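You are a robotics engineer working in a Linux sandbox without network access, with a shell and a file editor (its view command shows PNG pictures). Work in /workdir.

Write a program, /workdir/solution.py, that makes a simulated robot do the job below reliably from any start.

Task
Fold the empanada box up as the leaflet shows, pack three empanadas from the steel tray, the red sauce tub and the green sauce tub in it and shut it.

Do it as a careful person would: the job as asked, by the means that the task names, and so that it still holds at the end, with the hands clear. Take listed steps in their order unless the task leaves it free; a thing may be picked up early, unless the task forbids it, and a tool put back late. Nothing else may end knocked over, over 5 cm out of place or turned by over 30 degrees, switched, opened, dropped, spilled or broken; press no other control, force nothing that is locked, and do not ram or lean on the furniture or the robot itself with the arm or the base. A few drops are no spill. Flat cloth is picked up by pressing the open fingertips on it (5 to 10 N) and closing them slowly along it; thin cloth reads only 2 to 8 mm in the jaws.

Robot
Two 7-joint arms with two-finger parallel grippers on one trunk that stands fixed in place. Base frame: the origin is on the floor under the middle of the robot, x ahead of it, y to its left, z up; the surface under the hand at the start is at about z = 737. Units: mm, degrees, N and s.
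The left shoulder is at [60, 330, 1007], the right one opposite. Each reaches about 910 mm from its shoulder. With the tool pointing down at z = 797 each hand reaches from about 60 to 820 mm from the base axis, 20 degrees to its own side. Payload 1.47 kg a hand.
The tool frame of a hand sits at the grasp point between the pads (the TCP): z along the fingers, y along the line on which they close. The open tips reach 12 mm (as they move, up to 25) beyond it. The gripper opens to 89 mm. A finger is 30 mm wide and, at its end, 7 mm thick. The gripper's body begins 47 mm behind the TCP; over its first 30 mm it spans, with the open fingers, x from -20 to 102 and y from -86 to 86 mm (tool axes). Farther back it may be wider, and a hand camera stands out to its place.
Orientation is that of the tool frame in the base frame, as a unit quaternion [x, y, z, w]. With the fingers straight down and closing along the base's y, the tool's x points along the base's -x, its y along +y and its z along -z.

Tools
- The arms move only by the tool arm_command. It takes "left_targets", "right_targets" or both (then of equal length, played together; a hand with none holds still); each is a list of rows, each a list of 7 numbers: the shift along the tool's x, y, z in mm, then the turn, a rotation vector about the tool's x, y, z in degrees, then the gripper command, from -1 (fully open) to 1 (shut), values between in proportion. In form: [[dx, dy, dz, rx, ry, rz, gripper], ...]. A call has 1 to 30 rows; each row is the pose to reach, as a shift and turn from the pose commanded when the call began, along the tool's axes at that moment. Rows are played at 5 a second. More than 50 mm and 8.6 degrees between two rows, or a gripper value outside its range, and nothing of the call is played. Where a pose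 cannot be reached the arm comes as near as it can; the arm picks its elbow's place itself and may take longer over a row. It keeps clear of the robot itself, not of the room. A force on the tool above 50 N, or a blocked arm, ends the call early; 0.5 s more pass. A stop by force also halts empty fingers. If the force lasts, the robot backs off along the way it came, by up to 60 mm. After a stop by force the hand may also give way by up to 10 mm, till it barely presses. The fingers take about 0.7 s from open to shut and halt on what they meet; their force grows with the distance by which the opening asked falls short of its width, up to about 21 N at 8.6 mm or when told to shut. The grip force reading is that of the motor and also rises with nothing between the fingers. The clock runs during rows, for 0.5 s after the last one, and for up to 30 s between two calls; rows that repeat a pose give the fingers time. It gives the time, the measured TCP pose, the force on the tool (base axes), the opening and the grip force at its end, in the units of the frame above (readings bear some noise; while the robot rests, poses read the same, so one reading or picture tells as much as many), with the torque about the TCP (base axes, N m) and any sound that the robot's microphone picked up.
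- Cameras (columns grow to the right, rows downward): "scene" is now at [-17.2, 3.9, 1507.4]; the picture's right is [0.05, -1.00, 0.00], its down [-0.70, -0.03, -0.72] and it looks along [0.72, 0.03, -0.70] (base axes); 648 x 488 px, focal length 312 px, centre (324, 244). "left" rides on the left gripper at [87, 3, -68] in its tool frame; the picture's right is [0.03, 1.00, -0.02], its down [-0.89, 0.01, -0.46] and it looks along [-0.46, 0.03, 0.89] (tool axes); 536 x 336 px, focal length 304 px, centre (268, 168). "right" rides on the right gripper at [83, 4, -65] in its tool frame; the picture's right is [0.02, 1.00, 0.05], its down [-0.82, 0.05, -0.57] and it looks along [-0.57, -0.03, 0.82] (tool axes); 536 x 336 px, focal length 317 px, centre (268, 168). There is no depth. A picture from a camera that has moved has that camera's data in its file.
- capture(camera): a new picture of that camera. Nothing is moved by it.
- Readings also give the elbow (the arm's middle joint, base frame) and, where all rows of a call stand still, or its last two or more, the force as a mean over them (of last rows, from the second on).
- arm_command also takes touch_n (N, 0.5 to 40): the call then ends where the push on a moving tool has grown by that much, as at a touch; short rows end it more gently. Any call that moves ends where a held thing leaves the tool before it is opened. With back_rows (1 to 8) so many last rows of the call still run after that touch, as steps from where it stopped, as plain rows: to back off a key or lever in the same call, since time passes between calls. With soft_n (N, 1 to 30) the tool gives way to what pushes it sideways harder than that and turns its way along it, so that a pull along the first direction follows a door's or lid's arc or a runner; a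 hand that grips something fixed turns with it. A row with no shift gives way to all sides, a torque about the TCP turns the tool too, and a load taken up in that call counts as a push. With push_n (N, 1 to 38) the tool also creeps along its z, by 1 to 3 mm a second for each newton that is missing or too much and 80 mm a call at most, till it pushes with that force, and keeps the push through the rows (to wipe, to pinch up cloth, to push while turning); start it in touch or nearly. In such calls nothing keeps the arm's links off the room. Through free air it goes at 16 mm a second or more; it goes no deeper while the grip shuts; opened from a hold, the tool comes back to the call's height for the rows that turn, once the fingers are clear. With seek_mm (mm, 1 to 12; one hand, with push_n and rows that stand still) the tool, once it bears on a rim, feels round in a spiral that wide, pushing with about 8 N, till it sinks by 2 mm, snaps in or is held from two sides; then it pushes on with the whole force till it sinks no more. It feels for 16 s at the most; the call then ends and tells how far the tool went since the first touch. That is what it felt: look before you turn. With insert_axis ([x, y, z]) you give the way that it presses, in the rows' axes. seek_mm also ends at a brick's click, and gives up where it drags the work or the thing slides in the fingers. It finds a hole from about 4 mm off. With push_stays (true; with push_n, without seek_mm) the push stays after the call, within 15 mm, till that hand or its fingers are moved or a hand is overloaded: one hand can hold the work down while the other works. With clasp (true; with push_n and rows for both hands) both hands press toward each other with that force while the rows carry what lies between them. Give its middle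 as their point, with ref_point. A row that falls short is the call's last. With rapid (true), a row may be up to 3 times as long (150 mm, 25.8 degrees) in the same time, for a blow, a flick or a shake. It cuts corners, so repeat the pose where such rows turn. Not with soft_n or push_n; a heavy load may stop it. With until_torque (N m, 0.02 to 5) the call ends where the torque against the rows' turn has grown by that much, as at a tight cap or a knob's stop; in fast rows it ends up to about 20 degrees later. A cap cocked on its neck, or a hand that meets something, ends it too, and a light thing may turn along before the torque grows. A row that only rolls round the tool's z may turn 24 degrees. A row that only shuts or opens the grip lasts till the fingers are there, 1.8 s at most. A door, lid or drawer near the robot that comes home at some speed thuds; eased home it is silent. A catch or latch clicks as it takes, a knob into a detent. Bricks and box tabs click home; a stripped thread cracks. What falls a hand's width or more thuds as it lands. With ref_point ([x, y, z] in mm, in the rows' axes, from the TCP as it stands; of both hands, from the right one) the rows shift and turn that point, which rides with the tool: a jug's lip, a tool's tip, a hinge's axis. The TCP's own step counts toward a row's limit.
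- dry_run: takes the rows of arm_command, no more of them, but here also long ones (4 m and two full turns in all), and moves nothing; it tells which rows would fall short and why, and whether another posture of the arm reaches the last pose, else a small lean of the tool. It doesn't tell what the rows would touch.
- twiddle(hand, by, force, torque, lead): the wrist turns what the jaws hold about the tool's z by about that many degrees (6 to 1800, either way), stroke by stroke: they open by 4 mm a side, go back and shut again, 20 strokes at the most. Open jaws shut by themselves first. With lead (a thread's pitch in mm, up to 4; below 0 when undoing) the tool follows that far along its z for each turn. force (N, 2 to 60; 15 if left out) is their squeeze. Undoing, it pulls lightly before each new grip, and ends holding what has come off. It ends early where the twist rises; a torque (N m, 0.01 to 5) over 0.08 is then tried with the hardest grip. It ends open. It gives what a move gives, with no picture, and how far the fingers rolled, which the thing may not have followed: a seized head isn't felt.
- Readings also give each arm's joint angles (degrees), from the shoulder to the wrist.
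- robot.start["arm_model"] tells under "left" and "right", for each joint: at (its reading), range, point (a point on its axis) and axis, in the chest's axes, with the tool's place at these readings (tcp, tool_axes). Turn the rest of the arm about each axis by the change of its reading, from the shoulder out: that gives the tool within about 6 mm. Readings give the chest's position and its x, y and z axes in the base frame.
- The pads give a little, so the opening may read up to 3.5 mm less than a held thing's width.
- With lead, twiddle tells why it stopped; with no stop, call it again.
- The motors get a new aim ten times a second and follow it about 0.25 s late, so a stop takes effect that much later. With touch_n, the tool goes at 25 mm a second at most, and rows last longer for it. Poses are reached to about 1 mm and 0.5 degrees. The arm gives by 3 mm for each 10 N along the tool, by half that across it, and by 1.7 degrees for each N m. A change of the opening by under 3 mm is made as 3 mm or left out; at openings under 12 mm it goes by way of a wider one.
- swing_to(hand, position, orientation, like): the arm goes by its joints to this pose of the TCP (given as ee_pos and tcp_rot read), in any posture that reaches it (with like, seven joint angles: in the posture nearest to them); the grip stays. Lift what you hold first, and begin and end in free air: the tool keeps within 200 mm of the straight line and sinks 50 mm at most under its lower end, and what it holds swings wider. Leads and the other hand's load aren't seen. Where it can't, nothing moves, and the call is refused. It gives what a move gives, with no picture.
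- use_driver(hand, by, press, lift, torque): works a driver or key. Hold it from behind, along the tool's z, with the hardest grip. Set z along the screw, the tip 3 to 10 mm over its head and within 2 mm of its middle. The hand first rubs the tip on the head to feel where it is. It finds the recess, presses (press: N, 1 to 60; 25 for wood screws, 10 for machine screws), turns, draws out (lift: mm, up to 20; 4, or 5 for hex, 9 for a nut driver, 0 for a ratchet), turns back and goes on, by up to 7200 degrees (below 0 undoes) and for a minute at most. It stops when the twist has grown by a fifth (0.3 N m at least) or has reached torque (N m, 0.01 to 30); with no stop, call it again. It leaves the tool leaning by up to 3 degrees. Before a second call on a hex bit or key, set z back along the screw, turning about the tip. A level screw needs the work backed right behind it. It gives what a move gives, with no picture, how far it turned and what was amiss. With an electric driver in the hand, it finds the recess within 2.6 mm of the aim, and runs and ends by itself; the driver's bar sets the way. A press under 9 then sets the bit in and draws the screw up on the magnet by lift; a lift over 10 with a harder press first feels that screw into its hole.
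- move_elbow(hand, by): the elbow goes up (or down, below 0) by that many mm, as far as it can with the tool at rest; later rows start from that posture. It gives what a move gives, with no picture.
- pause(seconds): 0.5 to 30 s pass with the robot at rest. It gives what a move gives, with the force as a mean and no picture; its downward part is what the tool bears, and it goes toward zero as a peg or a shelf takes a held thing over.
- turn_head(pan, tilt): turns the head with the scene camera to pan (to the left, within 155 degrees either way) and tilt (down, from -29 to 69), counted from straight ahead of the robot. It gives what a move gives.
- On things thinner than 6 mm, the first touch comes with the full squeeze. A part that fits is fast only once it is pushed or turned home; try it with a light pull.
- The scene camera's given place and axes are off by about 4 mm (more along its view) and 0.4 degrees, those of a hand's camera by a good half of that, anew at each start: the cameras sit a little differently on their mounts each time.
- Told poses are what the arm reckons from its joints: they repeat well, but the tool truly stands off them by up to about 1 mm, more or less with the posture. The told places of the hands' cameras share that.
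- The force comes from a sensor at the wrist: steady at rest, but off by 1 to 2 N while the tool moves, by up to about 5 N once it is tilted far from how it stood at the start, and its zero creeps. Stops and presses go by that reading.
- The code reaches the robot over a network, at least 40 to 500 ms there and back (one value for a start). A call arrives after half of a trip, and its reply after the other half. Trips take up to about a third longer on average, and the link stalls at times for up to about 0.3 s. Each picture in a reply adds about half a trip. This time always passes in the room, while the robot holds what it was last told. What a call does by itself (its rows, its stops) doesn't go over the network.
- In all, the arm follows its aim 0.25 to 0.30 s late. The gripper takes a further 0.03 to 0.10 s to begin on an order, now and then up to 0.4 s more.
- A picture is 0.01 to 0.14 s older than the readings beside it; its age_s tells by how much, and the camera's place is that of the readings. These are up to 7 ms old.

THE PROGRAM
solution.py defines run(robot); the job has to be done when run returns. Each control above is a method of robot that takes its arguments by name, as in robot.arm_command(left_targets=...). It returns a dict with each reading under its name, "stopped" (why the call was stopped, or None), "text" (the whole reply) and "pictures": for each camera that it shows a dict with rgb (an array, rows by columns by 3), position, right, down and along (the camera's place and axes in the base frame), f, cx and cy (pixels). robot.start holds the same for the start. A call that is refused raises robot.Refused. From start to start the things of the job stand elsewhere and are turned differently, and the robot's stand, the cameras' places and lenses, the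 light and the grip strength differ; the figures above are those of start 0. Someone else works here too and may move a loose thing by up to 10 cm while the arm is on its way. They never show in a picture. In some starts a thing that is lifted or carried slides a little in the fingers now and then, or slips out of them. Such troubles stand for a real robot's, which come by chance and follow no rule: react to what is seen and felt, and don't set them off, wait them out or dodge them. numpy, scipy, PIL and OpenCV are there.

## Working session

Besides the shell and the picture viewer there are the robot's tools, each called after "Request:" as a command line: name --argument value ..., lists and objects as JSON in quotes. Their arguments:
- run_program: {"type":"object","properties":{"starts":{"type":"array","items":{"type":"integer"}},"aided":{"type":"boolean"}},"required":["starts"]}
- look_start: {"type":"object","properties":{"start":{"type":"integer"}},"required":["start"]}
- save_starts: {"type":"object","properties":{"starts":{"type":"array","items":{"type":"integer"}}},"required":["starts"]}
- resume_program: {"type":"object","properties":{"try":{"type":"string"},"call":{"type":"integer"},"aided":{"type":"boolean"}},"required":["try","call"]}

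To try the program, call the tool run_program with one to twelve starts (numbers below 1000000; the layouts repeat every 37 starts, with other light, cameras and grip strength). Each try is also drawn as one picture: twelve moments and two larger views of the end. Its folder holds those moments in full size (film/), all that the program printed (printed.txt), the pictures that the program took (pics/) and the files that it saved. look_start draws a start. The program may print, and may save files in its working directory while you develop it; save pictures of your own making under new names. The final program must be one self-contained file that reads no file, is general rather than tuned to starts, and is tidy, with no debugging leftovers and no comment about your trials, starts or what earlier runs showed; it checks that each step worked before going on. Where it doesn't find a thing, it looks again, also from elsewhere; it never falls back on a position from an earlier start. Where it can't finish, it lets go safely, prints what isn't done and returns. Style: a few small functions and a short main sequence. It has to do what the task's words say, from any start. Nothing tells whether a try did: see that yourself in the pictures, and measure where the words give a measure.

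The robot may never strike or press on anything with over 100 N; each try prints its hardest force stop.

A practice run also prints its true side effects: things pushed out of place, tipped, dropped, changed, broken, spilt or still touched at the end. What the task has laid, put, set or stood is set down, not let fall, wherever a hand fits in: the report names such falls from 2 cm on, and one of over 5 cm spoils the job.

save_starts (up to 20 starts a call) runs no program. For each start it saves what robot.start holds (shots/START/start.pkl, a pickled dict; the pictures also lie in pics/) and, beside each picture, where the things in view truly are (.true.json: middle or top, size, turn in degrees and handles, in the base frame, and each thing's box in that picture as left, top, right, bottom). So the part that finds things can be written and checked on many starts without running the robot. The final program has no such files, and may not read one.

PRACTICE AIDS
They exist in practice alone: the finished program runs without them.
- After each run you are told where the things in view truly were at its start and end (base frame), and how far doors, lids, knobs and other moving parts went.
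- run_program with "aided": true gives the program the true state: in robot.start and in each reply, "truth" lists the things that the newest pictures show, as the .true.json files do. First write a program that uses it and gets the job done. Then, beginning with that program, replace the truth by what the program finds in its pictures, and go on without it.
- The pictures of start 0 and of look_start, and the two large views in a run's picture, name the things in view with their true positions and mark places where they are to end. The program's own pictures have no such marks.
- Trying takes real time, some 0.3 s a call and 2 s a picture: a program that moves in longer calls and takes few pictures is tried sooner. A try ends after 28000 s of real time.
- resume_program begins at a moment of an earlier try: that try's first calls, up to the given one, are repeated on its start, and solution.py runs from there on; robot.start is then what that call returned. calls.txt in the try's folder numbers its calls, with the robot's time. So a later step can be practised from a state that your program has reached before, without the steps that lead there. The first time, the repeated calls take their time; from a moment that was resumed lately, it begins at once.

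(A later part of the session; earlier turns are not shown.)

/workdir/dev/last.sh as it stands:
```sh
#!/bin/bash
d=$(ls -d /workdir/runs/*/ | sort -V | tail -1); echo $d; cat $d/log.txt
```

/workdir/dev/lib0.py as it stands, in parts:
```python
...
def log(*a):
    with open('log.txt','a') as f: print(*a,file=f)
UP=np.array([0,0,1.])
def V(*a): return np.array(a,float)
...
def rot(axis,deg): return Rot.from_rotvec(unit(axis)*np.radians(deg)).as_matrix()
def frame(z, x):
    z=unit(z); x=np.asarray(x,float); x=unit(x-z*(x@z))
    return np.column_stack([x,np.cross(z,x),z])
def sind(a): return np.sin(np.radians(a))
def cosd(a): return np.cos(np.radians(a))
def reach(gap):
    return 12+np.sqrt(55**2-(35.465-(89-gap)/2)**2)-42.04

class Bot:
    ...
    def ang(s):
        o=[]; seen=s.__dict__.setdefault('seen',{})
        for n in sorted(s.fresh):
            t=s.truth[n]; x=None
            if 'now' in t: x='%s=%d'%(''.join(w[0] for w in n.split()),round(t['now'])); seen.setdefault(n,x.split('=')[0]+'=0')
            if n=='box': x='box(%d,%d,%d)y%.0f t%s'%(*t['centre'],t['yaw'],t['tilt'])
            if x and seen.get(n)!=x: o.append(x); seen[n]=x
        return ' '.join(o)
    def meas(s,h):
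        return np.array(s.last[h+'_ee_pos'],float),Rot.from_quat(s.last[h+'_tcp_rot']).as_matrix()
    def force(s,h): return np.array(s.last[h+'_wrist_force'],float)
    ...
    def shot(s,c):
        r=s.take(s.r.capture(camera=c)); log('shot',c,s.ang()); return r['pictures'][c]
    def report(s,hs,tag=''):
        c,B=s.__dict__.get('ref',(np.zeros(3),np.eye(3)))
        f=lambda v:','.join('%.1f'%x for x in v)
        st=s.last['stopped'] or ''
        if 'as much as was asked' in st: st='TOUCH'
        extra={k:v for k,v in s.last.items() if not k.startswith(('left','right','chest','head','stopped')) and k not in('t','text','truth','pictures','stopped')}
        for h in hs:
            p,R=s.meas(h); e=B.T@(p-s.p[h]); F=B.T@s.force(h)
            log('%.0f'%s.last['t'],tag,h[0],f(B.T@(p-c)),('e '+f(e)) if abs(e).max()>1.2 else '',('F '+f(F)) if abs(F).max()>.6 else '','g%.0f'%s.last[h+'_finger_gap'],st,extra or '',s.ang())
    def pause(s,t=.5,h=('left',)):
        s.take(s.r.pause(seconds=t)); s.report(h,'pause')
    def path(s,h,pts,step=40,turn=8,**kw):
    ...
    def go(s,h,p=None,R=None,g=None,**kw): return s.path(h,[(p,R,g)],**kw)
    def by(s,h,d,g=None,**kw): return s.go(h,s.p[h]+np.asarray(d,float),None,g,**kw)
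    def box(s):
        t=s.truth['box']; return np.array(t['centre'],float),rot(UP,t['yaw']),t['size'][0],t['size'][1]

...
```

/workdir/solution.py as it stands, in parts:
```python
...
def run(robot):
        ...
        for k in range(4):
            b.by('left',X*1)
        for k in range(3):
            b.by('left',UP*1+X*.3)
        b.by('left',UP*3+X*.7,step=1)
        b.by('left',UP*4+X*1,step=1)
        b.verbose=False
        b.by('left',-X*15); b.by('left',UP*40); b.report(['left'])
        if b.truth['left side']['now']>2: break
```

```bash
cd /workdir; dev/last.sh
```

```text
/workdir/runs/008_start0/
12  r 60.3,-21.6,29.4  F -5.7,-5.4,22.4 g0   box(548,227,738)y-10 t0
===== x 0 0.3
shot scene 
19  l -177.7,0.5,24.0  F -6.2,1.8,12.0 g0   box(549,228,738)y-10 t0
20  l -177.7,0.5,24.0 e -1.3,-0.0,0.2 F -6.8,0.5,12.2 g0   
21  l -176.1,0.4,23.9  F -4.6,0.5,8.8 g0   
22  l -175.9,0.4,23.9 e -1.5,-0.1,0.1 F -8.6,0.1,13.1 g0   
23  l -175.6,0.2,24.0 e -2.2,-0.2,0.2 F -9.1,1.7,13.1 g0   box(549,227,738)y-10 t0
24  l -175.0,0.3,24.2 e -1.9,-0.1,-0.6 F -5.3,-0.4,5.9 g0   box(550,227,738)y-10 t0
24  l -174.0,0.7,24.7  F -2.6,-0.1,0.1 g0   box(551,227,738)y-10 t0
25  l -173.1,0.3,26.4  F -2.4,-0.1,0.3 g0   box(552,227,738)y-10 t0 ls=1
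27  l -171.4,0.5,29.1   g0   
29  l -170.7,0.6,33.2   g0   
30  l -186.2,0.2,73.2   g0   box(551,227,738)y-10 t0
===== x 10 0.3
shot scene 
36  l -169.6,0.2,26.2   g0   
37  l -168.7,0.7,26.3   g0   box(552,227,738)y-10 t0
38  l -167.7,0.7,26.3   g0   box(553,227,738)y-10 t0 ls=0
38  l -166.6,1.1,26.0   g0   box(554,228,738)y-9 t0
39  l -165.4,0.2,26.3   g0   box(555,227,738)y-9 t0
40  l -164.6,0.3,27.5   g0   box(556,227,738)y-9 t0
41  l -164.6,0.3,27.4   g0   
42  l -164.5,0.5,28.3   g0   
44  l -163.4,0.8,31.9   g0   
45  l -162.4,0.3,36.1   g0   
47  l -177.8,0.6,75.3   g0   
===== x 25 0.3
shot scene box(557,227,738)y-9 t0
52  l -157.6,1.0,28.0  F -0.5,-0.2,1.0 g0   
53  l -156.5,1.2,28.3  F -0.6,-0.0,1.0 g0   box(558,227,738)y-9 t0
54  l -156.1,1.3,28.1  F -1.8,-0.1,3.6 g0   
55  l -154.9,1.4,28.3  F -0.5,0.1,1.5 g0   box(559,227,738)y-9 t0
56  l -154.0,1.1,27.9  F -1.4,0.6,3.6 g0   box(560,227,738)y-9 t0
57  l -153.0,1.1,28.1   g0   box(561,227,738)y-9 t0
58  l -152.9,0.9,29.3   g0   
59  l -153.1,1.1,30.4   g0   
60  l -152.0,1.4,33.3   g0   
62  l -151.2,1.4,37.2   g0   
64  l -166.4,0.8,77.6   g0   
===== pad -2 0.8
shot scene box(562,227,738)y-9 t0
71  l -110.0,2.1,16.3  F -1.0,0.3,2.5 g81   
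72  l -109.8,2.2,16.0  F -1.9,-0.0,3.6 g82   
73  l -107.9,2.3,16.5  F -0.8,-0.7,1.6 g81   
74  l -107.5,2.4,16.2  F -1.7,-0.9,3.3 g81   
74  l -106.6,2.5,16.4  F -0.5,-0.1,1.4 g81   box(564,227,738)y-9 t0
75  l -105.6,2.7,16.6  F -0.7,-0.2,0.3 g81   box(565,227,738)y-9 t0
76  l -105.9,2.9,17.7   g80   
77  l -105.7,1.8,18.5   g80   
79  l -104.8,2.1,21.6   g80   
80  l -103.6,2.3,26.0   g80   
82  l -118.7,3.2,66.0   g80   box(565,228,738)y-9 t0
```

```bash
cd /workdir; python3 - <<'E'
s=open('dev/lib0.py').read()
s=s.replace("st,extra or '',s.ang())","st,extra or '',s.ang(),('other F '+f(Fo)) if abs(Fo).max()>1.5 else '')")
s=s.replace("F=B.T@s.force(h)\n","F=B.T@s.force(h); Fo=B.T@s.force('left' if h=='right' else 'right')\n")
open('dev/lib0.py','w').write(s)
E
cat dev/lib0.py > solution.py; cat >> solution.py <<'E'
def run(robot):
    b=Bot(robot)
    c,B,W,D=b.box(); X,Y=B[:,0],B[:,1]; zt=737; c[2]=zt; b.ref=(c,B)
    H=56; b.verbose=False
    Rr=frame(Y*sind(30)-UP*cosd(30),Y)
    tip=c-Y*10+X*60+UP*2.3
    b.go('left',[400,350,900],frame(-UP,-Y),0)
    b.go('right',[450,-200,950],frame(-UP,[0,1,0]),0)
    b.go('right',tip-Rr[:,2]*24+UP*20,Rr)
    b.by('right',[0,0,-25],step=4,touch_n=3)
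    b.path('right',[(None,None,None)]*8,push_n=25,push_stays=True,insert_axis=list(-Rr[2])); b.report(['right'])
    for name,tilt,press in(('x',0,0.),('pad',-2,.3)):
        log('=====',name,tilt,press); b.verbose=False
        c1=b.box()[0]; c1[2]=zt
        edge=c1-X*(W/2+H)
        if name=='x':
            R=rot(Y,tilt)@frame(-UP,-X); g=0; off=R@V(-15,0,24)
        else:
            R=rot(Y,tilt)@frame(-UP,-Y); g=80; off=R@V(0,-g/2*np.sign(R[:,1]@X),reach(g))
        b.go('left',edge-X*3+UP*15-off,R,g); b.go('left')
        b.shot('scene')
        b.by('left',[0,0,-25],step=3,touch_n=2)
        b.verbose=True
        b.by('left',X*2-UP*press)
        for k in range(3):
            b.by('left',X*1)
        for k in range(3):
            b.by('left',UP*1+X*.3)
        b.by('left',UP*3+X*.7,step=1)
        b.by('left',UP*4+X*1,step=1)
        if b.truth['left side']['now']>2: break
        b.verbose=False
        b.by('left',-X*15); b.by('left',UP*40); b.report(['left'])
    for k in range(4):
        b.by('left',UP*4+X*4,step=1)
    for k in range(4):
        b.by('left',X*10,step=2)
    b.by('left',-X*40,step=5); b.pause(5)
E
```

```text
(no output)
```

Request:
run_program --starts '[0]' --aided true

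```text
start 0: the program ran to its end; ended at 52 s after 28 calls; force stops 0; side effects: eb box is still touched; picture: runs/009_start0/film.png
truly, at the start (base frame, mm): empanada box middle [548.0, 227.0, 738.0], turned -10.0 degrees; empanada middle [579.0, -161.0, 755.0], turned -111.0 degrees; empanada box inside top [548.0, 228.0, 739.0], turned -10.0 degrees; empanada middle [715.0, -198.0, 755.0], turned -110.0 degrees; empanada middle [636.0, -212.0, 755.0], turned -120.0 degrees; sauce tub middle [495.0, -203.0, 755.0], turned -88.0 degrees; sauce tub middle [521.0, -99.0, 755.0], turned -156.0 degrees; empanada box left side middle [416.0, 249.0, 738.0], turned to 0.0 degrees (shut 90.0, open 0.0); empanada box left front ear middle [396.0, 128.0, 738.0], turned to -0.0 degrees (shut 90.0, open 0.0); empanada box front wall middle [527.0, 104.0, 738.0], turned to -0.0 degrees (shut 90.0, open 0.0); empanada box wall top middle [522.0, 74.0, 738.0], turned to -0.0 degrees (shut 90.0, open 0.0); empanada box inner wall middle [516.0, 45.0, 738.0], turned to -0.0 degrees (shut 90.0, open 0.0); steel tray middle [615.0, -180.0, 743.0], turned -104.0 degrees; empanada box left back ear middle [437.0, 370.0, 738.0], turned to 0.0 degrees (shut 90.0, open 0.0); empanada box back wall middle [569.0, 349.0, 738.0], turned to -0.0 degrees (shut 90.0, open 0.0); empanada box right side middle [679.0, 204.0, 738.0], turned to 0.0 degrees (shut 90.0, open 0.0)
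truly, at the end (base frame, mm): empanada box middle [553.0, 230.0, 738.0], turned -9.0 degrees; empanada middle [579.0, -161.0, 755.0], turned -111.0 degrees; empanada box inside top [553.0, 231.0, 739.0], turned -9.0 degrees; empanada middle [715.0, -198.0, 755.0], turned -110.0 degrees; empanada middle [636.0, -212.0, 755.0], turned -120.0 degrees; sauce tub middle [521.0, -99.0, 755.0], turned -156.0 degrees; empanada box left side middle [421.0, 252.0, 738.0], turned to 0.0 degrees (shut 90.0, open 0.0); empanada box right side middle [685.0, 208.0, 738.0], turned to 0.0 degrees (shut 90.0, open 0.0); empanada box front wall middle [533.0, 107.0, 738.0], turned to 0.0 degrees (shut 90.0, open 0.0); empanada box right front ear middle [664.0, 87.0, 738.0], turned to 0.0 degrees (shut 90.0, open 0.0); empanada box left back ear middle [442.0, 373.0, 738.0], turned to 0.0 degrees (shut 90.0, open 0.0); empanada box left front ear middle [402.0, 131.0, 738.0], turned to 0.0 degrees (shut 90.0, open 0.0); empanada box wall top middle [528.0, 77.0, 738.0], turned to 0.0 degrees (shut 90.0, open 0.0); empanada box back wall middle [574.0, 352.0, 738.0], turned to 0.0 degrees (shut 90.0, open 0.0); empanada box right back ear middle [705.0, 329.0, 738.0], turned to 0.0 degrees (shut 90.0, open 0.0); empanada box inner wall middle [523.0, 47.0, 738.0], turned to 0.0 degrees (shut 90.0, open 0.0)
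truly, parts that move: empanada box left side turns from 90 (shut) to 0 (open) degrees: 0 at the start, 0 to 8.2 on the way, 0 at the end; empanada box left front ear turns from 90 (shut) to 0 (open) degrees: -0 at the start, -0 to -0 on the way, 0 at the end; empanada box front wall turns from 90 (shut) to 0 (open) degrees: -0 at the start, -0 to -0 on the way, 0 at the end; empanada box wall top turns from 90 (shut) to 0 (open) degrees: -0 at the start, -0 to -0 on the way, 0 at the end; empanada box inner wall turns from 90 (shut) to 0 (open) degrees: -0 at the start, -0 to -0 on the way, 0 at the end; empanada box left back ear turns from 90 (shut) to 0 (open) degrees: 0 at the start, 0 to 0 on the way, 0 at the end; empanada box back wall turns from 90 (shut) to 0 (open) degrees: -0 at the start, -0 to -0 on the way, 0 at the end; empanada box right side turns from 90 (shut) to 0 (open) degrees: 0 at the start, 0 to 0 on the way, 0 at the end
```

```bash
cd /workdir; dev/last.sh
```

```text
/workdir/runs/009_start0/
13  r 62.4,-19.2,29.6  F -6.0,-7.6,25.1 g0   box(550,229,738)y-10 t0 
===== x 0 0.0
shot scene 
20  l -176.1,3.1,24.0   g0    other F -4.9,-6.0,24.0
21  l -175.4,2.9,24.1  F -1.4,0.4,2.9 g0    other F -5.0,-6.3,24.5
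22  l -174.9,3.0,24.1  F -3.4,1.4,3.5 g0    other F -4.6,-5.9,24.0
23  l -174.8,2.9,24.1 e -1.2,0.5,0.0 F -5.1,1.7,2.7 g0   box(551,229,738)y-10 t0 other F -4.6,-6.0,24.2
24  l -174.7,2.9,24.1 e -1.4,0.5,-1.0 F -4.1,1.6,1.8 g0    other F -4.5,-5.8,24.2
25  l -174.4,3.0,25.1 e -1.4,0.5,-1.0 F -2.9,1.2,-0.4 g0   ls=1 other F -4.5,-5.8,24.3
26  l -174.3,3.0,25.4 e -1.6,0.5,-1.7 F -4.2,1.0,-0.5 g0    other F -4.4,-5.7,24.1
27  l -173.8,2.9,28.3 e -1.9,0.4,-1.8 F -3.8,1.3,-0.6 g0   ls=4 other F -4.0,-5.4,24.0
29  l -173.3,3.1,32.2 e -2.3,0.6,-1.9 F -3.5,1.0,-0.8 g0   ls=8 other F -3.8,-5.0,23.8
31  l -165.8,2.3,38.2   g0   box(553,229,738)y-9 t0 ls=0 other F -1.4,-2.9,23.5
33  l -162.4,2.6,42.2   g0    other F -1.5,-3.0,23.7
35  l -157.9,2.6,46.2   g0    other F -1.4,-2.9,23.6
37  l -153.8,2.7,49.8   g0    other F -1.5,-2.8,23.6
38  l -144.3,2.4,49.9   g0    other F -1.5,-2.8,23.6
40  l -134.2,2.0,49.5   g0    other F -1.7,-3.0,23.8
42  l -124.4,2.8,49.6   g0    other F -1.5,-2.7,23.7
44  l -114.4,2.4,49.7   g0    other F -1.4,-2.6,23.5
46  l -154.5,2.2,50.2   g0    other F -3.3,-4.3,25.3
52 pause l -154.3,2.2,50.2   g0   box(553,230,738)y-9 t0 other F -2.9,-4.1,25.1
```

```bash
cd /workdir; cat dev/lib0.py > solution.py; cat >> solution.py <<'E'
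def run(robot):
    b=Bot(robot)
    c,B,W,D=b.box(); X,Y=B[:,0],B[:,1]; zt=737; c[2]=zt; b.ref=(c,B)
    H=56; b.verbose=False
    Rr=frame(Y*sind(30)-UP*cosd(30),Y)
    tip=c-Y*10+X*70+UP*2.3
    b.go('left',[400,350,900],frame(-UP,-Y),0)
    b.go('right',[450,-200,950],frame(-UP,[0,1,0]),0)
    b.go('right',tip-Rr[:,2]*24+UP*20,Rr)
    b.by('right',[0,0,-25],step=4,touch_n=3)
    b.path('right',[(None,None,None)]*8,push_n=25,push_stays=True,insert_axis=list(-Rr[2])); b.report(['right'])
    c1=b.box()[0]; c1[2]=zt; b.ref=(c1,B)
    edge=c1-X*(W/2+H)
    R=frame(-UP,-X); g=0; off=R@V(-15,0,24)
    b.go('left',edge-X*3+UP*15-off,R,g); b.go('left')
    b.shot('scene')
    b.by('left',[0,0,-25],step=3,touch_n=2)
    b.verbose=True
    b.by('left',X*4)
    p0=b.p['left'].copy()
    b.path('left',[(p0+UP*.3,None,None)]*4+[(p0+UP*H*sind(a)+X*H*(1-cosd(a)),None,None) for a in np.arange(1,31,1.5)],push_n=4,insert_axis=list(R.T@X))
    b.by('left',-X*15,step=5); b.pause(3)
    def at(a,h):
        return c1-X*(W/2+1/sind(a)+(h-1)/np.tan(np.radians(a)))+UP*h-off
    b.go('left',edge-X*3+UP*1-off)
    a0=b.truth['left side']['now']
    if a0<3: return
    p0=edge+UP*1-off+X*H*(1-cosd(a0)); b.go('left',p0)
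    b.path('left',[(p0+UP*H*(sind(a)-sind(a0))+X*(H*(cosd(a0)-cosd(a))+1),None,None) for a in np.linspace(a0,50,12)])
    z=b.p['left'][2]-zt-24
    for a in(60,75,90):
        b.go('left',c1-X*(W/2+1+H*cosd(a))+UP*z-off,step=5); b.go('left',edge+UP*z-off,step=10); b.pause(1)
    for a in(100,110,120,130):
        b.go('left',at(90,30));b.go('left',at(a,30),step=5); b.go('left',edge+UP*30-off,step=10); b.pause(1)
    b.pause(10);b.pause(30); b.shot('scene'); b.shot('left'); b.shot('right')
E
```

```text
(no output)
```

Request:
run_program --starts '[0]' --aided true

```text
start 0: the program ran to its end; ended at 32 s after 14 calls; force stops 0; side effects: eb box is still touched; picture: runs/010_start0/film.png
truly, at the start (base frame, mm): empanada box middle [548.0, 227.0, 738.0], turned -10.0 degrees; empanada middle [579.0, -161.0, 755.0], turned -111.0 degrees; empanada box inside top [548.0, 228.0, 739.0], turned -10.0 degrees; empanada middle [715.0, -198.0, 755.0], turned -110.0 degrees; empanada middle [636.0, -212.0, 755.0], turned -120.0 degrees; sauce tub middle [495.0, -203.0, 755.0], turned -88.0 degrees; sauce tub middle [521.0, -99.0, 755.0], turned -156.0 degrees; empanada box left side middle [416.0, 249.0, 738.0], turned to 0.0 degrees (shut 90.0, open 0.0); empanada box left front ear middle [396.0, 128.0, 738.0], turned to -0.0 degrees (shut 90.0, open 0.0); empanada box front wall middle [527.0, 104.0, 738.0], turned to -0.0 degrees (shut 90.0, open 0.0); empanada box wall top middle [522.0, 74.0, 738.0], turned to -0.0 degrees (shut 90.0, open 0.0); empanada box inner wall middle [516.0, 45.0, 738.0], turned to -0.0 degrees (shut 90.0, open 0.0); steel tray middle [615.0, -180.0, 743.0], turned -104.0 degrees; empanada box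 left back ear middle [437.0, 370.0, 738.0], turned to 0.0 degrees (shut 90.0, open 0.0); empanada box back wall middle [569.0, 349.0, 738.0], turned to -0.0 degrees (shut 90.0, open 0.0); empanada box right side middle [679.0, 204.0, 738.0], turned to 0.0 degrees (shut 90.0, open 0.0)
truly, at the end (base frame, mm): empanada box middle [552.0, 230.0, 738.0], turned -10.0 degrees; empanada middle [579.0, -161.0, 755.0], turned -111.0 degrees; empanada box inside top [552.0, 231.0, 739.0], turned -10.0 degrees; empanada middle [715.0, -198.0, 755.0], turned -110.0 degrees; empanada middle [636.0, -212.0, 755.0], turned -120.0 degrees; sauce tub middle [521.0, -99.0, 755.0], turned -156.0 degrees; empanada box left side middle [420.0, 252.0, 738.0], turned to 0.2 degrees (shut 90.0, open 0.0); empanada box right side middle [683.0, 208.0, 738.0], turned to 0.0 degrees (shut 90.0, open 0.0); empanada box right front ear middle [663.0, 87.0, 738.0], turned to 0.0 degrees (shut 90.0, open 0.0); empanada box front wall middle [531.0, 108.0, 738.0], turned to 0.0 degrees (shut 90.0, open 0.0); empanada box left back ear middle [441.0, 374.0, 738.0], turned to 0.0 degrees (shut 90.0, open 0.0); empanada box left front ear middle [400.0, 132.0, 738.0], turned to 0.0 degrees (shut 90.0, open 0.0); empanada box wall top middle [526.0, 78.0, 738.0], turned to -0.0 degrees (shut 90.0, open 0.0); empanada box right back ear middle [704.0, 329.0, 738.0], turned to 0.0 degrees (shut 90.0, open 0.0); empanada box back wall middle [573.0, 353.0, 738.0], turned to 0.0 degrees (shut 90.0, open 0.0); empanada box inner wall middle [521.0, 48.0, 738.0], turned to -0.0 degrees (shut 90.0, open 0.0)
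truly, parts that move: empanada box left side turns from 90 (shut) to 0 (open) degrees: 0 at the start, 0 to 0.2 on the way, 0.2 at the end; empanada box left front ear turns from 90 (shut) to 0 (open) degrees: -0 at the start, -0 to -0 on the way, 0 at the end; empanada box front wall turns from 90 (shut) to 0 (open) degrees: -0 at the start, -0 to -0 on the way, 0 at the end; empanada box wall top turns from 90 (shut) to 0 (open) degrees: -0 at the start, -0 to -0 on the way, -0 at the end; empanada box inner wall turns from 90 (shut) to 0 (open) degrees: -0 at the start, -0 to -0 on the way, -0 at the end; empanada box left back ear turns from 90 (shut) to 0 (open) degrees: 0 at the start, 0 to 0 on the way, 0 at the end; empanada box back wall turns from 90 (shut) to 0 (open) degrees: -0 at the start, -0 to -0 on the way, 0 at the end; empanada box right side turns from 90 (shut) to 0 (open) degrees: 0 at the start, 0 to 0 on the way, 0 at the end
```

```bash
cd /workdir; dev/last.sh | sed 's/other F.*//'
```

```text
/workdir/runs/010_start0/
13  r 72.2,-18.9,29.6  F -5.4,-7.4,24.5 g0   box(551,230,738)y-10 t0 
shot scene 
20  l -176.5,0.3,23.9  F -2.5,1.2,1.9 g0    
26  l -146.6,0.0,51.1 e 21.7,0.0,-0.6  g0   box(552,230,738)y-10 t0 
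27  l -161.6,-0.5,51.0   g0    
31 pause l -161.8,0.5,51.6   g0    
32  l -179.4,0.3,25.0   g0    
```

```bash
cd /workdir; python3 - <<'E'
s=open('solution.py').read()
a=s.index("    b.by('left',X*4)\n"); b=s.index("    b.by('left',-X*15,step=5)")
s=s[:a]+"""    b.by('left',X*5)
    p0=b.p['left'].copy()
    for a0 in(0,10,20,30):
        b.path('left',[(p0+UP*H*sind(a)+X*H*(1-cosd(a)),None,None) for a in a0+np.arange(1,5)*2.5])
"""+s[b:]
open('solution.py','w').write(s)
E
```

```text
(no output)
```

Request:
run_program --starts '[0]' --aided true

```text
start 0: the program ran to its end; ended at 34 s after 17 calls; force stops 0; side effects: eb box is still touched; picture: runs/011_start0/film.png
truly, at the start (base frame, mm): empanada box middle [548.0, 227.0, 738.0], turned -10.0 degrees; empanada middle [579.0, -161.0, 755.0], turned -111.0 degrees; empanada box inside top [548.0, 228.0, 739.0], turned -10.0 degrees; empanada middle [715.0, -198.0, 755.0], turned -110.0 degrees; empanada middle [636.0, -212.0, 755.0], turned -120.0 degrees; sauce tub middle [495.0, -203.0, 755.0], turned -88.0 degrees; sauce tub middle [521.0, -99.0, 755.0], turned -156.0 degrees; empanada box left side middle [416.0, 249.0, 738.0], turned to 0.0 degrees (shut 90.0, open 0.0); empanada box left front ear middle [396.0, 128.0, 738.0], turned to -0.0 degrees (shut 90.0, open 0.0); empanada box front wall middle [527.0, 104.0, 738.0], turned to -0.0 degrees (shut 90.0, open 0.0); empanada box wall top middle [522.0, 74.0, 738.0], turned to -0.0 degrees (shut 90.0, open 0.0); empanada box inner wall middle [516.0, 45.0, 738.0], turned to -0.0 degrees (shut 90.0, open 0.0); steel tray middle [615.0, -180.0, 743.0], turned -104.0 degrees; empanada box left back ear middle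 [437.0, 370.0, 738.0], turned to 0.0 degrees (shut 90.0, open 0.0); empanada box back wall middle [569.0, 349.0, 738.0], turned to -0.0 degrees (shut 90.0, open 0.0); empanada box right side middle [679.0, 204.0, 738.0], turned to 0.0 degrees (shut 90.0, open 0.0)
truly, at the end (base frame, mm): empanada box middle [551.0, 230.0, 738.0], turned -10.0 degrees; empanada middle [579.0, -161.0, 755.0], turned -111.0 degrees; empanada box inside top [552.0, 231.0, 739.0], turned -10.0 degrees; empanada middle [715.0, -198.0, 755.0], turned -110.0 degrees; empanada middle [636.0, -212.0, 755.0], turned -120.0 degrees; sauce tub middle [521.0, -99.0, 755.0], turned -156.0 degrees; empanada box left side middle [420.0, 252.0, 738.0], turned to 0.1 degrees (shut 90.0, open 0.0); empanada box right side middle [683.0, 207.0, 738.0], turned to 0.0 degrees (shut 90.0, open 0.0); empanada box right front ear middle [662.0, 87.0, 738.0], turned to 0.0 degrees (shut 90.0, open 0.0); empanada box front wall middle [531.0, 107.0, 738.0], turned to 0.0 degrees (shut 90.0, open 0.0); empanada box left back ear middle [441.0, 373.0, 738.0], turned to 0.0 degrees (shut 90.0, open 0.0); empanada box left front ear middle [400.0, 131.0, 738.0], turned to 0.0 degrees (shut 90.0, open 0.0); empanada box wall top middle [525.0, 77.0, 738.0], turned to -0.0 degrees (shut 90.0, open 0.0); empanada box right back ear middle [703.0, 329.0, 738.0], turned to 0.0 degrees (shut 90.0, open 0.0); empanada box back wall middle [572.0, 352.0, 738.0], turned to 0.0 degrees (shut 90.0, open 0.0); empanada box inner wall middle [520.0, 48.0, 738.0], turned to -0.0 degrees (shut 90.0, open 0.0)
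truly, parts that move: empanada box left side turns from 90 (shut) to 0 (open) degrees: 0 at the start, 0 to 0.1 on the way, 0.1 at the end; empanada box left front ear turns from 90 (shut) to 0 (open) degrees: -0 at the start, -0 to -0 on the way, 0 at the end; empanada box front wall turns from 90 (shut) to 0 (open) degrees: -0 at the start, -0 to -0 on the way, 0 at the end; empanada box wall top turns from 90 (shut) to 0 (open) degrees: -0 at the start, -0 to -0 on the way, -0 at the end; empanada box inner wall turns from 90 (shut) to 0 (open) degrees: -0 at the start, -0 to -0 on the way, -0 at the end; empanada box left back ear turns from 90 (shut) to 0 (open) degrees: 0 at the start, 0 to 0 on the way, 0 at the end; empanada box back wall turns from 90 (shut) to 0 (open) degrees: -0 at the start, -0 to -0 on the way, 0 at the end; empanada box right side turns from 90 (shut) to 0 (open) degrees: 0 at the start, 0 to 0 on the way, 0 at the end
```

```bash
cd /workdir; dev/last.sh | sed 's/other F.*//'
```

```text
/workdir/runs/011_start0/
14  r 72.6,-19.5,29.5  F -6.4,-8.4,25.3 g0   box(550,229,738)y-10 t0 
shot scene 
21  l -175.8,-0.4,24.0  F -1.4,0.2,0.7 g0   box(551,229,738)y-10 t0 
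23  l -173.1,-0.1,34.2   g0   box(551,230,738)y-10 t0 
24  l -171.1,0.3,43.1   g0    
26  l -167.1,0.4,51.8   g0    
28  l -161.4,-0.0,59.8   g0    
29  l -176.6,0.2,59.9   g0    
33 pause l -176.4,0.4,60.0   g0    
34  l -178.7,1.1,24.6  F 0.7,0.2,0.1 g0    
```

```bash
cd /workdir; python3 - <<'E'
s=open('solution.py').read()
a=s.index("    b.by('left',X*5)\n"); b=s.index("    b.by('left',-X*15,step=5)")
s=s[:a]+"""    b.by('left',X*5)
    for k in range(4):
        F=b.force('left'); n=-F@X-.3*max(F[2],0)
        if n>3.5: break
        b.by('left',X*.8)
    h0=0
    for h in(1,2,3,5,8,12,16,20,24,28,32,36,40):
        n=-b.force('left')@X
        dx=np.sqrt(H*H-max(h0-1.5,0)**2)-np.sqrt(H*H-max(h-1.5,0)**2)+np.clip((4-n)*.3,-.5,.5)
        b.by('left',UP*(h-h0)+X*dx,step=1); h0=h
"""+s[b:]
open('solution.py','w').write(s)
E
```

```text
(no output)
```

Request:
run_program --starts '[0]' --aided true

```text
start 0: the program ran to its end; ended at 47 s after 26 calls; force stops 0; side effects: eb box is still touched; picture: runs/012_start0/film.png
truly, at the start (base frame, mm): empanada box middle [548.0, 227.0, 738.0], turned -10.0 degrees; empanada middle [579.0, -161.0, 755.0], turned -111.0 degrees; empanada box inside top [548.0, 228.0, 739.0], turned -10.0 degrees; empanada middle [715.0, -198.0, 755.0], turned -110.0 degrees; empanada middle [636.0, -212.0, 755.0], turned -120.0 degrees; sauce tub middle [495.0, -203.0, 755.0], turned -88.0 degrees; sauce tub middle [521.0, -99.0, 755.0], turned -156.0 degrees; empanada box left side middle [416.0, 249.0, 738.0], turned to 0.0 degrees (shut 90.0, open 0.0); empanada box left front ear middle [396.0, 128.0, 738.0], turned to -0.0 degrees (shut 90.0, open 0.0); empanada box front wall middle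 [527.0, 104.0, 738.0], turned to -0.0 degrees (shut 90.0, open 0.0); empanada box wall top middle [522.0, 74.0, 738.0], turned to -0.0 degrees (shut 90.0, open 0.0); empanada box inner wall middle [516.0, 45.0, 738.0], turned to -0.0 degrees (shut 90.0, open 0.0); steel tray middle [615.0, -180.0, 743.0], turned -104.0 degrees; empanada box left back ear middle [437.0, 370.0, 738.0], turned to 0.0 degrees (shut 90.0, open 0.0); empanada box back wall middle [569.0, 349.0, 738.0], turned to -0.0 degrees (shut 90.0, open 0.0); empanada box right side middle [679.0, 204.0, 738.0], turned to 0.0 degrees (shut 90.0, open 0.0)
truly, at the end (base frame, mm): empanada box middle [553.0, 231.0, 738.0], turned -10.0 degrees; empanada middle [579.0, -161.0, 755.0], turned -111.0 degrees; empanada box inside top [553.0, 232.0, 739.0], turned -10.0 degrees; empanada middle [715.0, -198.0, 755.0], turned -110.0 degrees; empanada middle [636.0, -212.0, 755.0], turned -120.0 degrees; sauce tub middle [521.0, -99.0, 755.0], turned -156.0 degrees; empanada box left side middle [421.0, 254.0, 738.0], turned to 0.4 degrees (shut 90.0, open 0.0); empanada box right side middle [684.0, 208.0, 738.0], turned to 0.0 degrees (shut 90.0, open 0.0); empanada box right front ear middle [663.0, 87.0, 738.0], turned to 0.0 degrees (shut 90.0, open 0.0); empanada box front wall middle [531.0, 108.0, 738.0], turned to 0.0 degrees (shut 90.0, open 0.0); empanada box left back ear middle [442.0, 375.0, 738.0], turned to 0.0 degrees (shut 90.0, open 0.0); empanada box left front ear middle [400.0, 133.0, 738.0], turned to 0.0 degrees (shut 90.0, open 0.0); empanada box wall top middle [526.0, 78.0, 738.0], turned to -0.0 degrees (shut 90.0, open 0.0); empanada box right back ear middle [705.0, 329.0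, 738.0], turned to 0.0 degrees (shut 90.0, open 0.0); empanada box back wall middle [574.0, 353.0, 738.0], turned to 0.0 degrees (shut 90.0, open 0.0); empanada box inner wall middle [521.0, 49.0, 738.0], turned to -0.0 degrees (shut 90.0, open 0.0)
truly, parts that move: empanada box left side turns from 90 (shut) to 0 (open) degrees: 0 at the start, 0 to 6.1 on the way, 0.4 at the end; empanada box left front ear turns from 90 (shut) to 0 (open) degrees: -0 at the start, -0 to -0 on the way, 0 at the end; empanada box front wall turns from 90 (shut) to 0 (open) degrees: -0 at the start, -0 to -0 on the way, 0 at the end; empanada box wall top turns from 90 (shut) to 0 (open) degrees: -0 at the start, -0 to -0 on the way, -0 at the end; empanada box inner wall turns from 90 (shut) to 0 (open) degrees: -0 at the start, -0 to -0 on the way, -0 at the end; empanada box left back ear turns from 90 (shut) to 0 (open) degrees: 0 at the start, 0 to 0 on the way, 0 at the end; empanada box back wall turns from 90 (shut) to 0 (open) degrees: -0 at the start, -0 to -0 on the way, 0 at the end; empanada box right side turns from 90 (shut) to 0 (open) degrees: 0 at the start, 0 to 0 on the way, 0 at the end
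```

```bash
cd /workdir; dev/last.sh | sed 's/other F.*//'
```

```text
/workdir/runs/012_start0/
13  r 72.2,-18.9,29.6  F -5.4,-7.4,24.5 g0   box(551,230,738)y-10 t0 
shot scene 
20  l -176.4,-0.2,23.9 e -1.8,-0.2,-0.2 F -7.6,-0.3,8.9 g0    
22  l -176.3,-0.2,24.0 e -1.2,-0.2,-1.1 F -2.8,0.2,1.3 g0    
23  l -176.3,0.1,25.5 e -1.5,0.1,-0.6 F -2.7,-0.4,-0.4 g0   ls=2 
24  l -175.9,0.2,26.3 e -1.6,0.2,-0.8 F -2.7,-0.1,-0.2 g0   box(552,230,738)y-10 t0 
25  l -175.9,0.5,28.4 e -2.0,0.5,-0.7 F -2.5,-0.0,-0.5 g0   ls=4 
26  l -175.0,0.5,30.4 e -1.9,0.5,-1.7 F -4.1,1.2,-1.0 g0   ls=6 
28  l -172.4,0.2,35.4   g0   ls=0 
30  l -170.8,0.1,40.0   g0    
32  l -169.4,0.2,43.9   g0    
33  l -167.0,0.1,47.9   g0   box(552,231,738)y-10 t0 
35  l -165.2,0.5,51.9   g0    
37  l -161.6,0.0,56.4   g0    
39  l -159.0,0.3,60.0   g0    
40  l -154.3,0.2,64.2   g0    
42  l -169.5,0.3,64.1   g0    
46 pause l -169.3,0.2,64.2   g0   box(553,231,738)y-10 t0 
47  l -179.0,0.0,25.1   g0    
```

```bash
cd /workdir; cat dev/lib0.py > solution.py; cat >> solution.py <<'E'
def run(robot):
    b=Bot(robot)
    c,B,W,D=b.box(); X,Y=B[:,0],B[:,1]; zt=737; c[2]=zt; b.ref=(c,B)
    H=56; b.verbose=False
    Rr=frame(Y*sind(30)-UP*cosd(30),Y)
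    tip=c+X*70+UP*2.3
    b.go('left',[400,350,900],frame(-UP,-Y),0)
    b.go('right',[450,-200,950],frame(-UP,[0,1,0]),0)
    b.go('right',tip-Rr[:,2]*24+UP*20+Y*10,Rr)
    b.by('right',[0,0,-25],step=4,touch_n=3)
    b.path('right',[(None,None,None)]*8,push_n=35,push_stays=True,insert_axis=list(-Rr[2])); b.report(['right'])
    for name,tilt,N in(('x',0,4),('x',0,8),('x',6,4),('x',6,8),('x',15,8),('pad',-1.7,4),('pad',-1.7,8),('out',-5,5),('out',-15,5),('x',-3,5)):
        c1=b.box()[0]; c1[2]=zt; b.ref=(c1,B)
        edge=c1-X*(W/2+H)
        if name=='x':
            R=rot(Y,tilt)@frame(-UP,-X); g=0; off=R@V(-15,0,24)
        elif name=='out':
            R=rot(Y,tilt)@frame(-UP,-Y); g=0; off=R@V(0,5*np.sign(R[:,1]@X),24)
        else:
            R=rot(Y,tilt)@frame(-UP,-Y); g=80; off=R@V(0,-g/2*np.sign(R[:,1]@X),reach(g))
        b.go('left',edge-X*3+UP*15-off,R); b.go('left',g=g)
        b.shot('scene')
        b.by('left',[0,0,-25],step=3,touch_n=2)
        z0=b.p['left'][2]; out=[]
        def rec():
            F=B.T@b.force('left'); p=b.meas('left')[0]
            out.append('[x%.1f z%.1f F%.1f,%.1f e%.1f]'%((p+off-edge)@X,p[2]-z0,F[0],F[2],H*sind(b.truth['left side']['now'])))
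        b.by('left',X*3)
        for k in range(8):
            b.by('left',X*1); rec()
            F=b.force('left'); n=-F@X-.5*max(F[2],0)
            if n>N: break
        out.append('\n   lift')
        for dz,dx in((3,.1),(3,.25),(3,.4),(3,.6)):
            b.by('left',UP*dz+X*dx); rec()
        b.by('left',-X*15); b.by('left',UP*40); rec()
        log(name,tilt,N,*out)
        if b.truth['left side']['now']>2: break
E
```

```text
(no output)
```

Request:
run_program --starts '[0]' --aided true

```text
start 0: the program ran to its end; ended at 189 s after 181 calls; force stops 0; side effects: eb box is still touched; picture: runs/013_start0/film.png
truly, at the start (base frame, mm): empanada box middle [548.0, 227.0, 738.0], turned -10.0 degrees; empanada middle [579.0, -161.0, 755.0], turned -111.0 degrees; empanada box inside top [548.0, 228.0, 739.0], turned -10.0 degrees; empanada middle [715.0, -198.0, 755.0], turned -110.0 degrees; empanada middle [636.0, -212.0, 755.0], turned -120.0 degrees; sauce tub middle [495.0, -203.0, 755.0], turned -88.0 degrees; sauce tub middle [521.0, -99.0, 755.0], turned -156.0 degrees; empanada box left side middle [416.0, 249.0, 738.0], turned to 0.0 degrees (shut 90.0, open 0.0); empanada box left front ear middle [396.0, 128.0, 738.0], turned to -0.0 degrees (shut 90.0, open 0.0); empanada box front wall middle [527.0, 104.0, 738.0], turned to -0.0 degrees (shut 90.0, open 0.0); empanada box wall top middle [522.0, 74.0, 738.0], turned to -0.0 degrees (shut 90.0, open 0.0); empanada box inner wall middle [516.0, 45.0, 738.0], turned to -0.0 degrees (shut 90.0, open 0.0); steel tray middle [615.0, -180.0, 743.0], turned -104.0 degrees; empanada box left back ear middle [437.0, 370.0, 738.0], turned to 0.0 degrees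 (shut 90.0, open 0.0); empanada box back wall middle [569.0, 349.0, 738.0], turned to -0.0 degrees (shut 90.0, open 0.0); empanada box right side middle [679.0, 204.0, 738.0], turned to 0.0 degrees (shut 90.0, open 0.0)
truly, at the end (base frame, mm): empanada box middle [557.0, 234.0, 738.0], turned -10.0 degrees; empanada middle [579.0, -161.0, 755.0], turned -111.0 degrees; empanada box inside top [557.0, 235.0, 739.0], turned -10.0 degrees; empanada middle [715.0, -198.0, 755.0], turned -110.0 degrees; empanada middle [636.0, -212.0, 755.0], turned -120.0 degrees; sauce tub middle [521.0, -99.0, 755.0], turned -156.0 degrees; empanada box right side middle [689.0, 211.0, 738.0], turned to 0.0 degrees (shut 90.0, open 0.0); empanada box left side middle [425.0, 256.0, 738.0], turned to -0.0 degrees (shut 90.0, open 0.0); empanada box right front ear middle [668.0, 91.0, 738.0], turned to -0.0 degrees (shut 90.0, open 0.0); empanada box right back ear middle [709.0, 333.0, 738.0], turned to 0.0 degrees (shut 90.0, open 0.0); empanada box front wall middle [536.0, 111.0, 738.0], turned to 0.0 degrees (shut 90.0, open 0.0); empanada box left front ear middle [405.0, 135.0, 738.0], turned to 0.1 degrees (shut 90.0, open 0.0); empanada box left back ear middle [446.0, 377.0, 738.0], turned to 0.3 degrees (shut 90.0, open 0.0); empanada box back wall middle [578.0, 356.0, 738.0], turned to 0.0 degrees (shut 90.0, open 0.0); empanada box wall top middle [531.0, 81.0, 738.0], turned to -0.0 degrees (shut 90.0, open 0.0); empanada box inner wall middle [526.0, 51.0, 738.0], turned to -0.0 degrees (shut 90.0, open 0.0)
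truly, parts that move: empanada box left side turns from 90 (shut) to 0 (open) degrees: 0 at the start, -0.1 to 10.4 on the way, -0 at the end; empanada box left front ear turns from 90 (shut) to 0 (open) degrees: -0 at the start, -0 to 0.1 on the way, 0.1 at the end; empanada box front wall turns from 90 (shut) to 0 (open) degrees: -0 at the start, -0 to -0 on the way, 0 at the end; empanada box wall top turns from 90 (shut) to 0 (open) degrees: -0 at the start, -0 to -0 on the way, -0 at the end; empanada box inner wall turns from 90 (shut) to 0 (open) degrees: -0 at the start, -0 to -0 on the way, -0 at the end; empanada box left back ear turns from 90 (shut) to 0 (open) degrees: 0 at the start, 0 to 0.3 on the way, 0.3 at the end; empanada box back wall turns from 90 (shut) to 0 (open) degrees: -0 at the start, -0 to -0 on the way, 0 at the end; empanada box right side turns from 90 (shut) to 0 (open) degrees: 0 at the start, 0 to 0 on the way, 0 at the end
```

```bash
cd /workdir; dev/last.sh | grep -v shot
```

```text
/workdir/runs/013_start0/
14  r 73.5,2.2,29.5  F -8.1,-11.6,34.1 g0   box(552,230,738)y-10 t0 
x 0 4 [x-0.3 z0.0 F-4.1,7.1 e0.0] [x-0.2 z0.0 F-6.3,9.2 e0.0] [x-0.1 z0.0 F-9.1,12.0 e-0.0] [x0.0 z0.0 F-11.7,14.2 e-0.0] 
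   lift [x0.3 z1.0 F-4.3,-0.7 e1.0] [x0.4 z4.0 F-4.8,-0.7 e3.9] [x1.0 z6.8 F-4.3,-0.9 e6.8] [x1.3 z9.7 F-4.4,-1.2 e9.7] [x-10.2 z51.2 F0.0,0.2 e0.0]
x 0 8 [x-0.2 z0.1 F-2.6,0.5 e-0.0] [x-0.2 z0.1 F-2.6,0.2 e-0.0] [x0.0 z0.2 F-5.5,2.8 e-0.0] [x0.1 z0.1 F-11.2,10.8 e-0.0] [x0.3 z0.2 F-11.8,7.5 e-0.0] 
   lift [x0.4 z0.6 F-8.0,0.1 e0.7] [x1.0 z4.2 F-7.9,-0.3 e4.0] [x1.5 z7.0 F-7.4,-0.7 e6.8] [x2.2 z10.1 F-6.8,-0.4 e10.1] [x-8.9 z52.4 F-0.1,0.1 e0.1]
x 6 4 [x-1.0 z-0.4 F-4.7,5.5 e0.0] [x-0.9 z-0.3 F-6.9,6.8 e0.0] [x-0.8 z-0.3 F-8.7,8.2 e0.0] 
   lift [x-0.9 z1.1 F-5.2,0.3 e1.3] [x-0.5 z4.3 F-5.3,0.2 e4.5] [x-0.2 z6.7 F-5.9,-0.2 e6.8] [x0.2 z9.5 F-6.9,-0.3 e9.6] [x-10.9 z51.9 F0.0,-0.1 e0.1]
x 6 8 [x-0.6 z0.1 F-4.0,5.4 e0.0] [x-0.4 z0.2 F-6.4,6.9 e0.0] [x-0.3 z0.2 F-8.6,8.3 e0.0] [x-0.2 z0.2 F-10.4,9.7 e0.0] [x0.0 z0.2 F-12.1,10.8 e0.0] [x0.0 z0.2 F-12.2,10.9 e0.0] [x0.2 z0.2 F-14.3,12.4 e0.0] 
   lift [x0.4 z0.3 F-9.6,0.4 e0.1] [x0.4 z3.4 F-9.5,0.7 e3.2] [x0.9 z6.2 F-10.5,0.1 e6.0] [x1.4 z9.1 F-10.6,0.4 e8.8] [x-6.6 z51.5 F-0.3,0.5 e0.0]
x 15 8 [x-1.0 z0.0 F-2.7,1.1 e-0.0] [x-0.8 z-0.1 F-5.9,5.3 e-0.0] [x-0.6 z-0.1 F-7.3,3.4 e-0.0] [x-0.5 z-0.1 F-7.0,3.6 e-0.0] [x-0.4 z-0.1 F-8.7,4.3 e-0.0] [x-0.2 z-0.1 F-10.1,5.3 e-0.0] [x-0.1 z-0.1 F-11.5,5.7 e-0.0] 
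   lift [x0.1 z0.4 F-9.7,0.4 e0.3] [x0.2 z3.7 F-10.2,0.2 e3.7] [x0.8 z6.9 F-11.2,0.4 e6.7] [x1.4 z9.4 F-10.9,0.5 e9.1] [x-7.5 z51.7 F-0.1,0.1 e-0.0]
pad -1.7 4 [x1.5 z0.9 F-2.7,3.9 e-0.0] [x2.0 z0.8 F-2.6,3.6 e-0.0] [x2.5 z0.3 F-3.6,5.7 e-0.0] [x3.2 z0.7 F-3.4,4.6 e-0.0] [x5.6 z1.2 F-2.3,4.0 e-0.0] [x6.0 z0.8 F-2.8,4.8 e-0.0] [x6.8 z0.7 F-3.2,5.3 e-0.0] [x8.3 z1.1 F-2.3,4.1 e-0.0] 
   lift [x9.0 z3.1 F0.3,-0.1 e-0.0] [x9.3 z6.0 F0.3,0.2 e-0.0] [x9.9 z9.0 F0.3,-0.4 e-0.0] [x10.5 z12.5 F0.5,-0.4 e-0.0] [x-5.3 z52.2 F0.5,0.1 e0.0]
pad -1.7 8 [x0.7 z0.7 F-2.2,3.4 e-0.0] [x1.2 z0.8 F-2.5,3.8 e-0.0] [x1.6 z1.0 F-2.6,3.8 e-0.0] [x2.9 z1.0 F-2.4,3.9 e-0.0] [x4.6 z1.0 F-2.3,4.0 e-0.0] [x5.1 z1.0 F-2.0,3.9 e-0.0] [x6.9 z1.1 F-1.7,3.4 e-0.0] [x7.8 z0.9 F-1.7,3.5 e-0.0] 
   lift [x8.5 z3.4 F0.0,0.3 e-0.0] [x8.8 z5.7 F0.4,0.0 e-0.0] [x9.1 z8.5 F0.3,-0.2 e-0.0] [x9.9 z12.3 F-0.2,0.0 e-0.0] [x-6.2 z51.7 F0.3,-0.5 e0.0]
out -5 5 [x0.2 z0.0 F-6.9,11.5 e-0.0] [x1.1 z0.2 F-7.4,13.2 e-0.0] [x1.8 z0.2 F-10.5,18.8 e-0.0] [x3.2 z0.9 F-7.4,14.3 e-0.0] [x3.8 z0.7 F-12.9,23.9 e-0.1] [x5.2 z0.8 F-12.3,22.7 e-0.1] [x5.5 z0.8 F-13.4,25.1 e-0.1] [x6.6 z0.8 F-12.3,23.6 e-0.1] 
   lift [x7.8 z2.5 F0.4,-0.2 e-0.0] [x8.5 z5.3 F0.7,-0.1 e-0.0] [x8.6 z8.8 F-0.0,0.1 e-0.0] [x9.1 z11.8 F0.6,-0.5 e-0.0] [x-6.0 z51.3 F0.4,-0.1 e-0.0]
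out -15 5 [x0.4 z-0.2 F-3.0,6.2 e-0.0] [x1.7 z-0.1 F-2.5,5.2 e-0.0] [x2.8 z-0.1 F-2.9,6.1 e-0.0] [x3.2 z-0.1 F-2.6,4.8 e-0.0] [x4.3 z0.1 F-3.5,6.7 e-0.0] [x5.3 z0.5 F-3.9,7.4 e-0.0] [x6.2 z0.4 F-3.3,6.8 e-0.0] [x6.4 z0.2 F-6.6,12.3 e-0.0] 
   lift [x8.3 z1.6 F0.4,-0.5 e-0.0] [x8.6 z4.8 F0.7,-0.4 e-0.0] [x9.1 z7.6 F0.2,-0.3 e-0.0] [x9.9 z11.6 F0.5,0.1 e-0.0] [x-5.8 z51.6 F1.1,-0.5 e-0.0]
x -3 5 [x1.4 z0.0 F-1.7,3.0 e-0.0] [x2.8 z0.1 F-1.5,3.0 e-0.0] [x3.8 z0.5 F-1.7,3.2 e-0.0] [x4.9 z0.2 F-1.7,3.1 e-0.0] [x5.0 z0.2 F-1.9,3.5 e-0.0] [x6.4 z0.4 F-1.5,3.0 e-0.0] [x8.0 z0.5 F-1.7,3.2 e-0.0] [x8.5 z0.5 F-1.7,3.0 e-0.0] 
   lift [x9.4 z2.3 F0.3,0.2 e-0.0] [x10.1 z5.6 F0.1,0.1 e-0.0] [x9.9 z8.2 F0.2,0.0 e-0.0] [x10.7 z12.1 F0.1,0.0 e-0.0] [x-3.1 z40.1 F0.4,0.0 e-0.0]
```

```bash
cd /workdir; cat dev/lib0.py > solution.py; cat >> solution.py <<'E'
def run(robot):
    b=Bot(robot)
    c,B,W,D=b.box(); X,Y=B[:,0],B[:,1]; zt=737; c[2]=zt; b.ref=(c,B)
    H=56; b.verbose=False
    Rr=frame(Y*sind(30)-UP*cosd(30),Y)
    tip=c+X*70+UP*2.3
    b.go('left',[400,350,900],frame(-UP,-Y),0)
    b.go('right',[450,-200,950],frame(-UP,[0,1,0]),0)
    b.go('right',tip-Rr[:,2]*24+UP*20+Y*10,Rr)
    b.by('right',[0,0,-25],step=4,touch_n=3)
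    b.path('right',[(None,None,None)]*8,push_n=30,push_stays=True,insert_axis=list(-Rr[2])); b.report(['right'])
    c1=b.box()[0]; c1[2]=zt; b.ref=(c1,B)
    edge=c1-X*(W/2+H)
    R0=frame(-UP,-X)
    R=rot(Y,9)@R0; g=0; P=V(-15,0,24)
    b.go('left',edge-X*3+UP*15-R@P,R,g); b.go('left')
    b.shot('scene')
    b.by('left',[0,0,-25],step=3,touch_n=2)
    b.verbose=True
    b.by('left',X*6.5,step=3)
    p0=b.p['left']+R@P
    for a0 in(0,15,30):
        b.path('left',[(p0+UP*(H*sind(a)+2)+X*H*(1-cosd(a))-R@P,None,None) for a in a0+np.arange(1,4)*5])
    b.by('left',-X*20,step=5); b.pause(3)
    off=R0@P
    def at(a,h):
        return c1-X*(W/2+1/sind(a)+(h-1)/np.tan(np.radians(a)))+UP*h-off
    a0=b.truth['left side']['now']
    if a0<3: return
    b.go('left',edge-X*3+UP*3-off,R0)
    b.path('left',[(edge+UP*max(3,H*sind(a)-14)+X*H*(1-cosd(a))-off,None,None) for a in np.linspace(a0,50,12)])
    for a in(60,75,90):
        b.go('left',c1-X*(W/2+1+H*cosd(a))+UP*15-off,step=5); b.go('left',edge+UP*15-off,step=10); b.pause(1)
    for a in(100,110,120,130):
        b.go('left',at(90,30));b.go('left',at(a,30),step=5); b.go('left',edge+UP*30-off,step=10); b.pause(1)
    b.pause(10);b.pause(30); b.shot('scene'); b.shot('left'); b.shot('right')
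E
```

```text
(no output)
```

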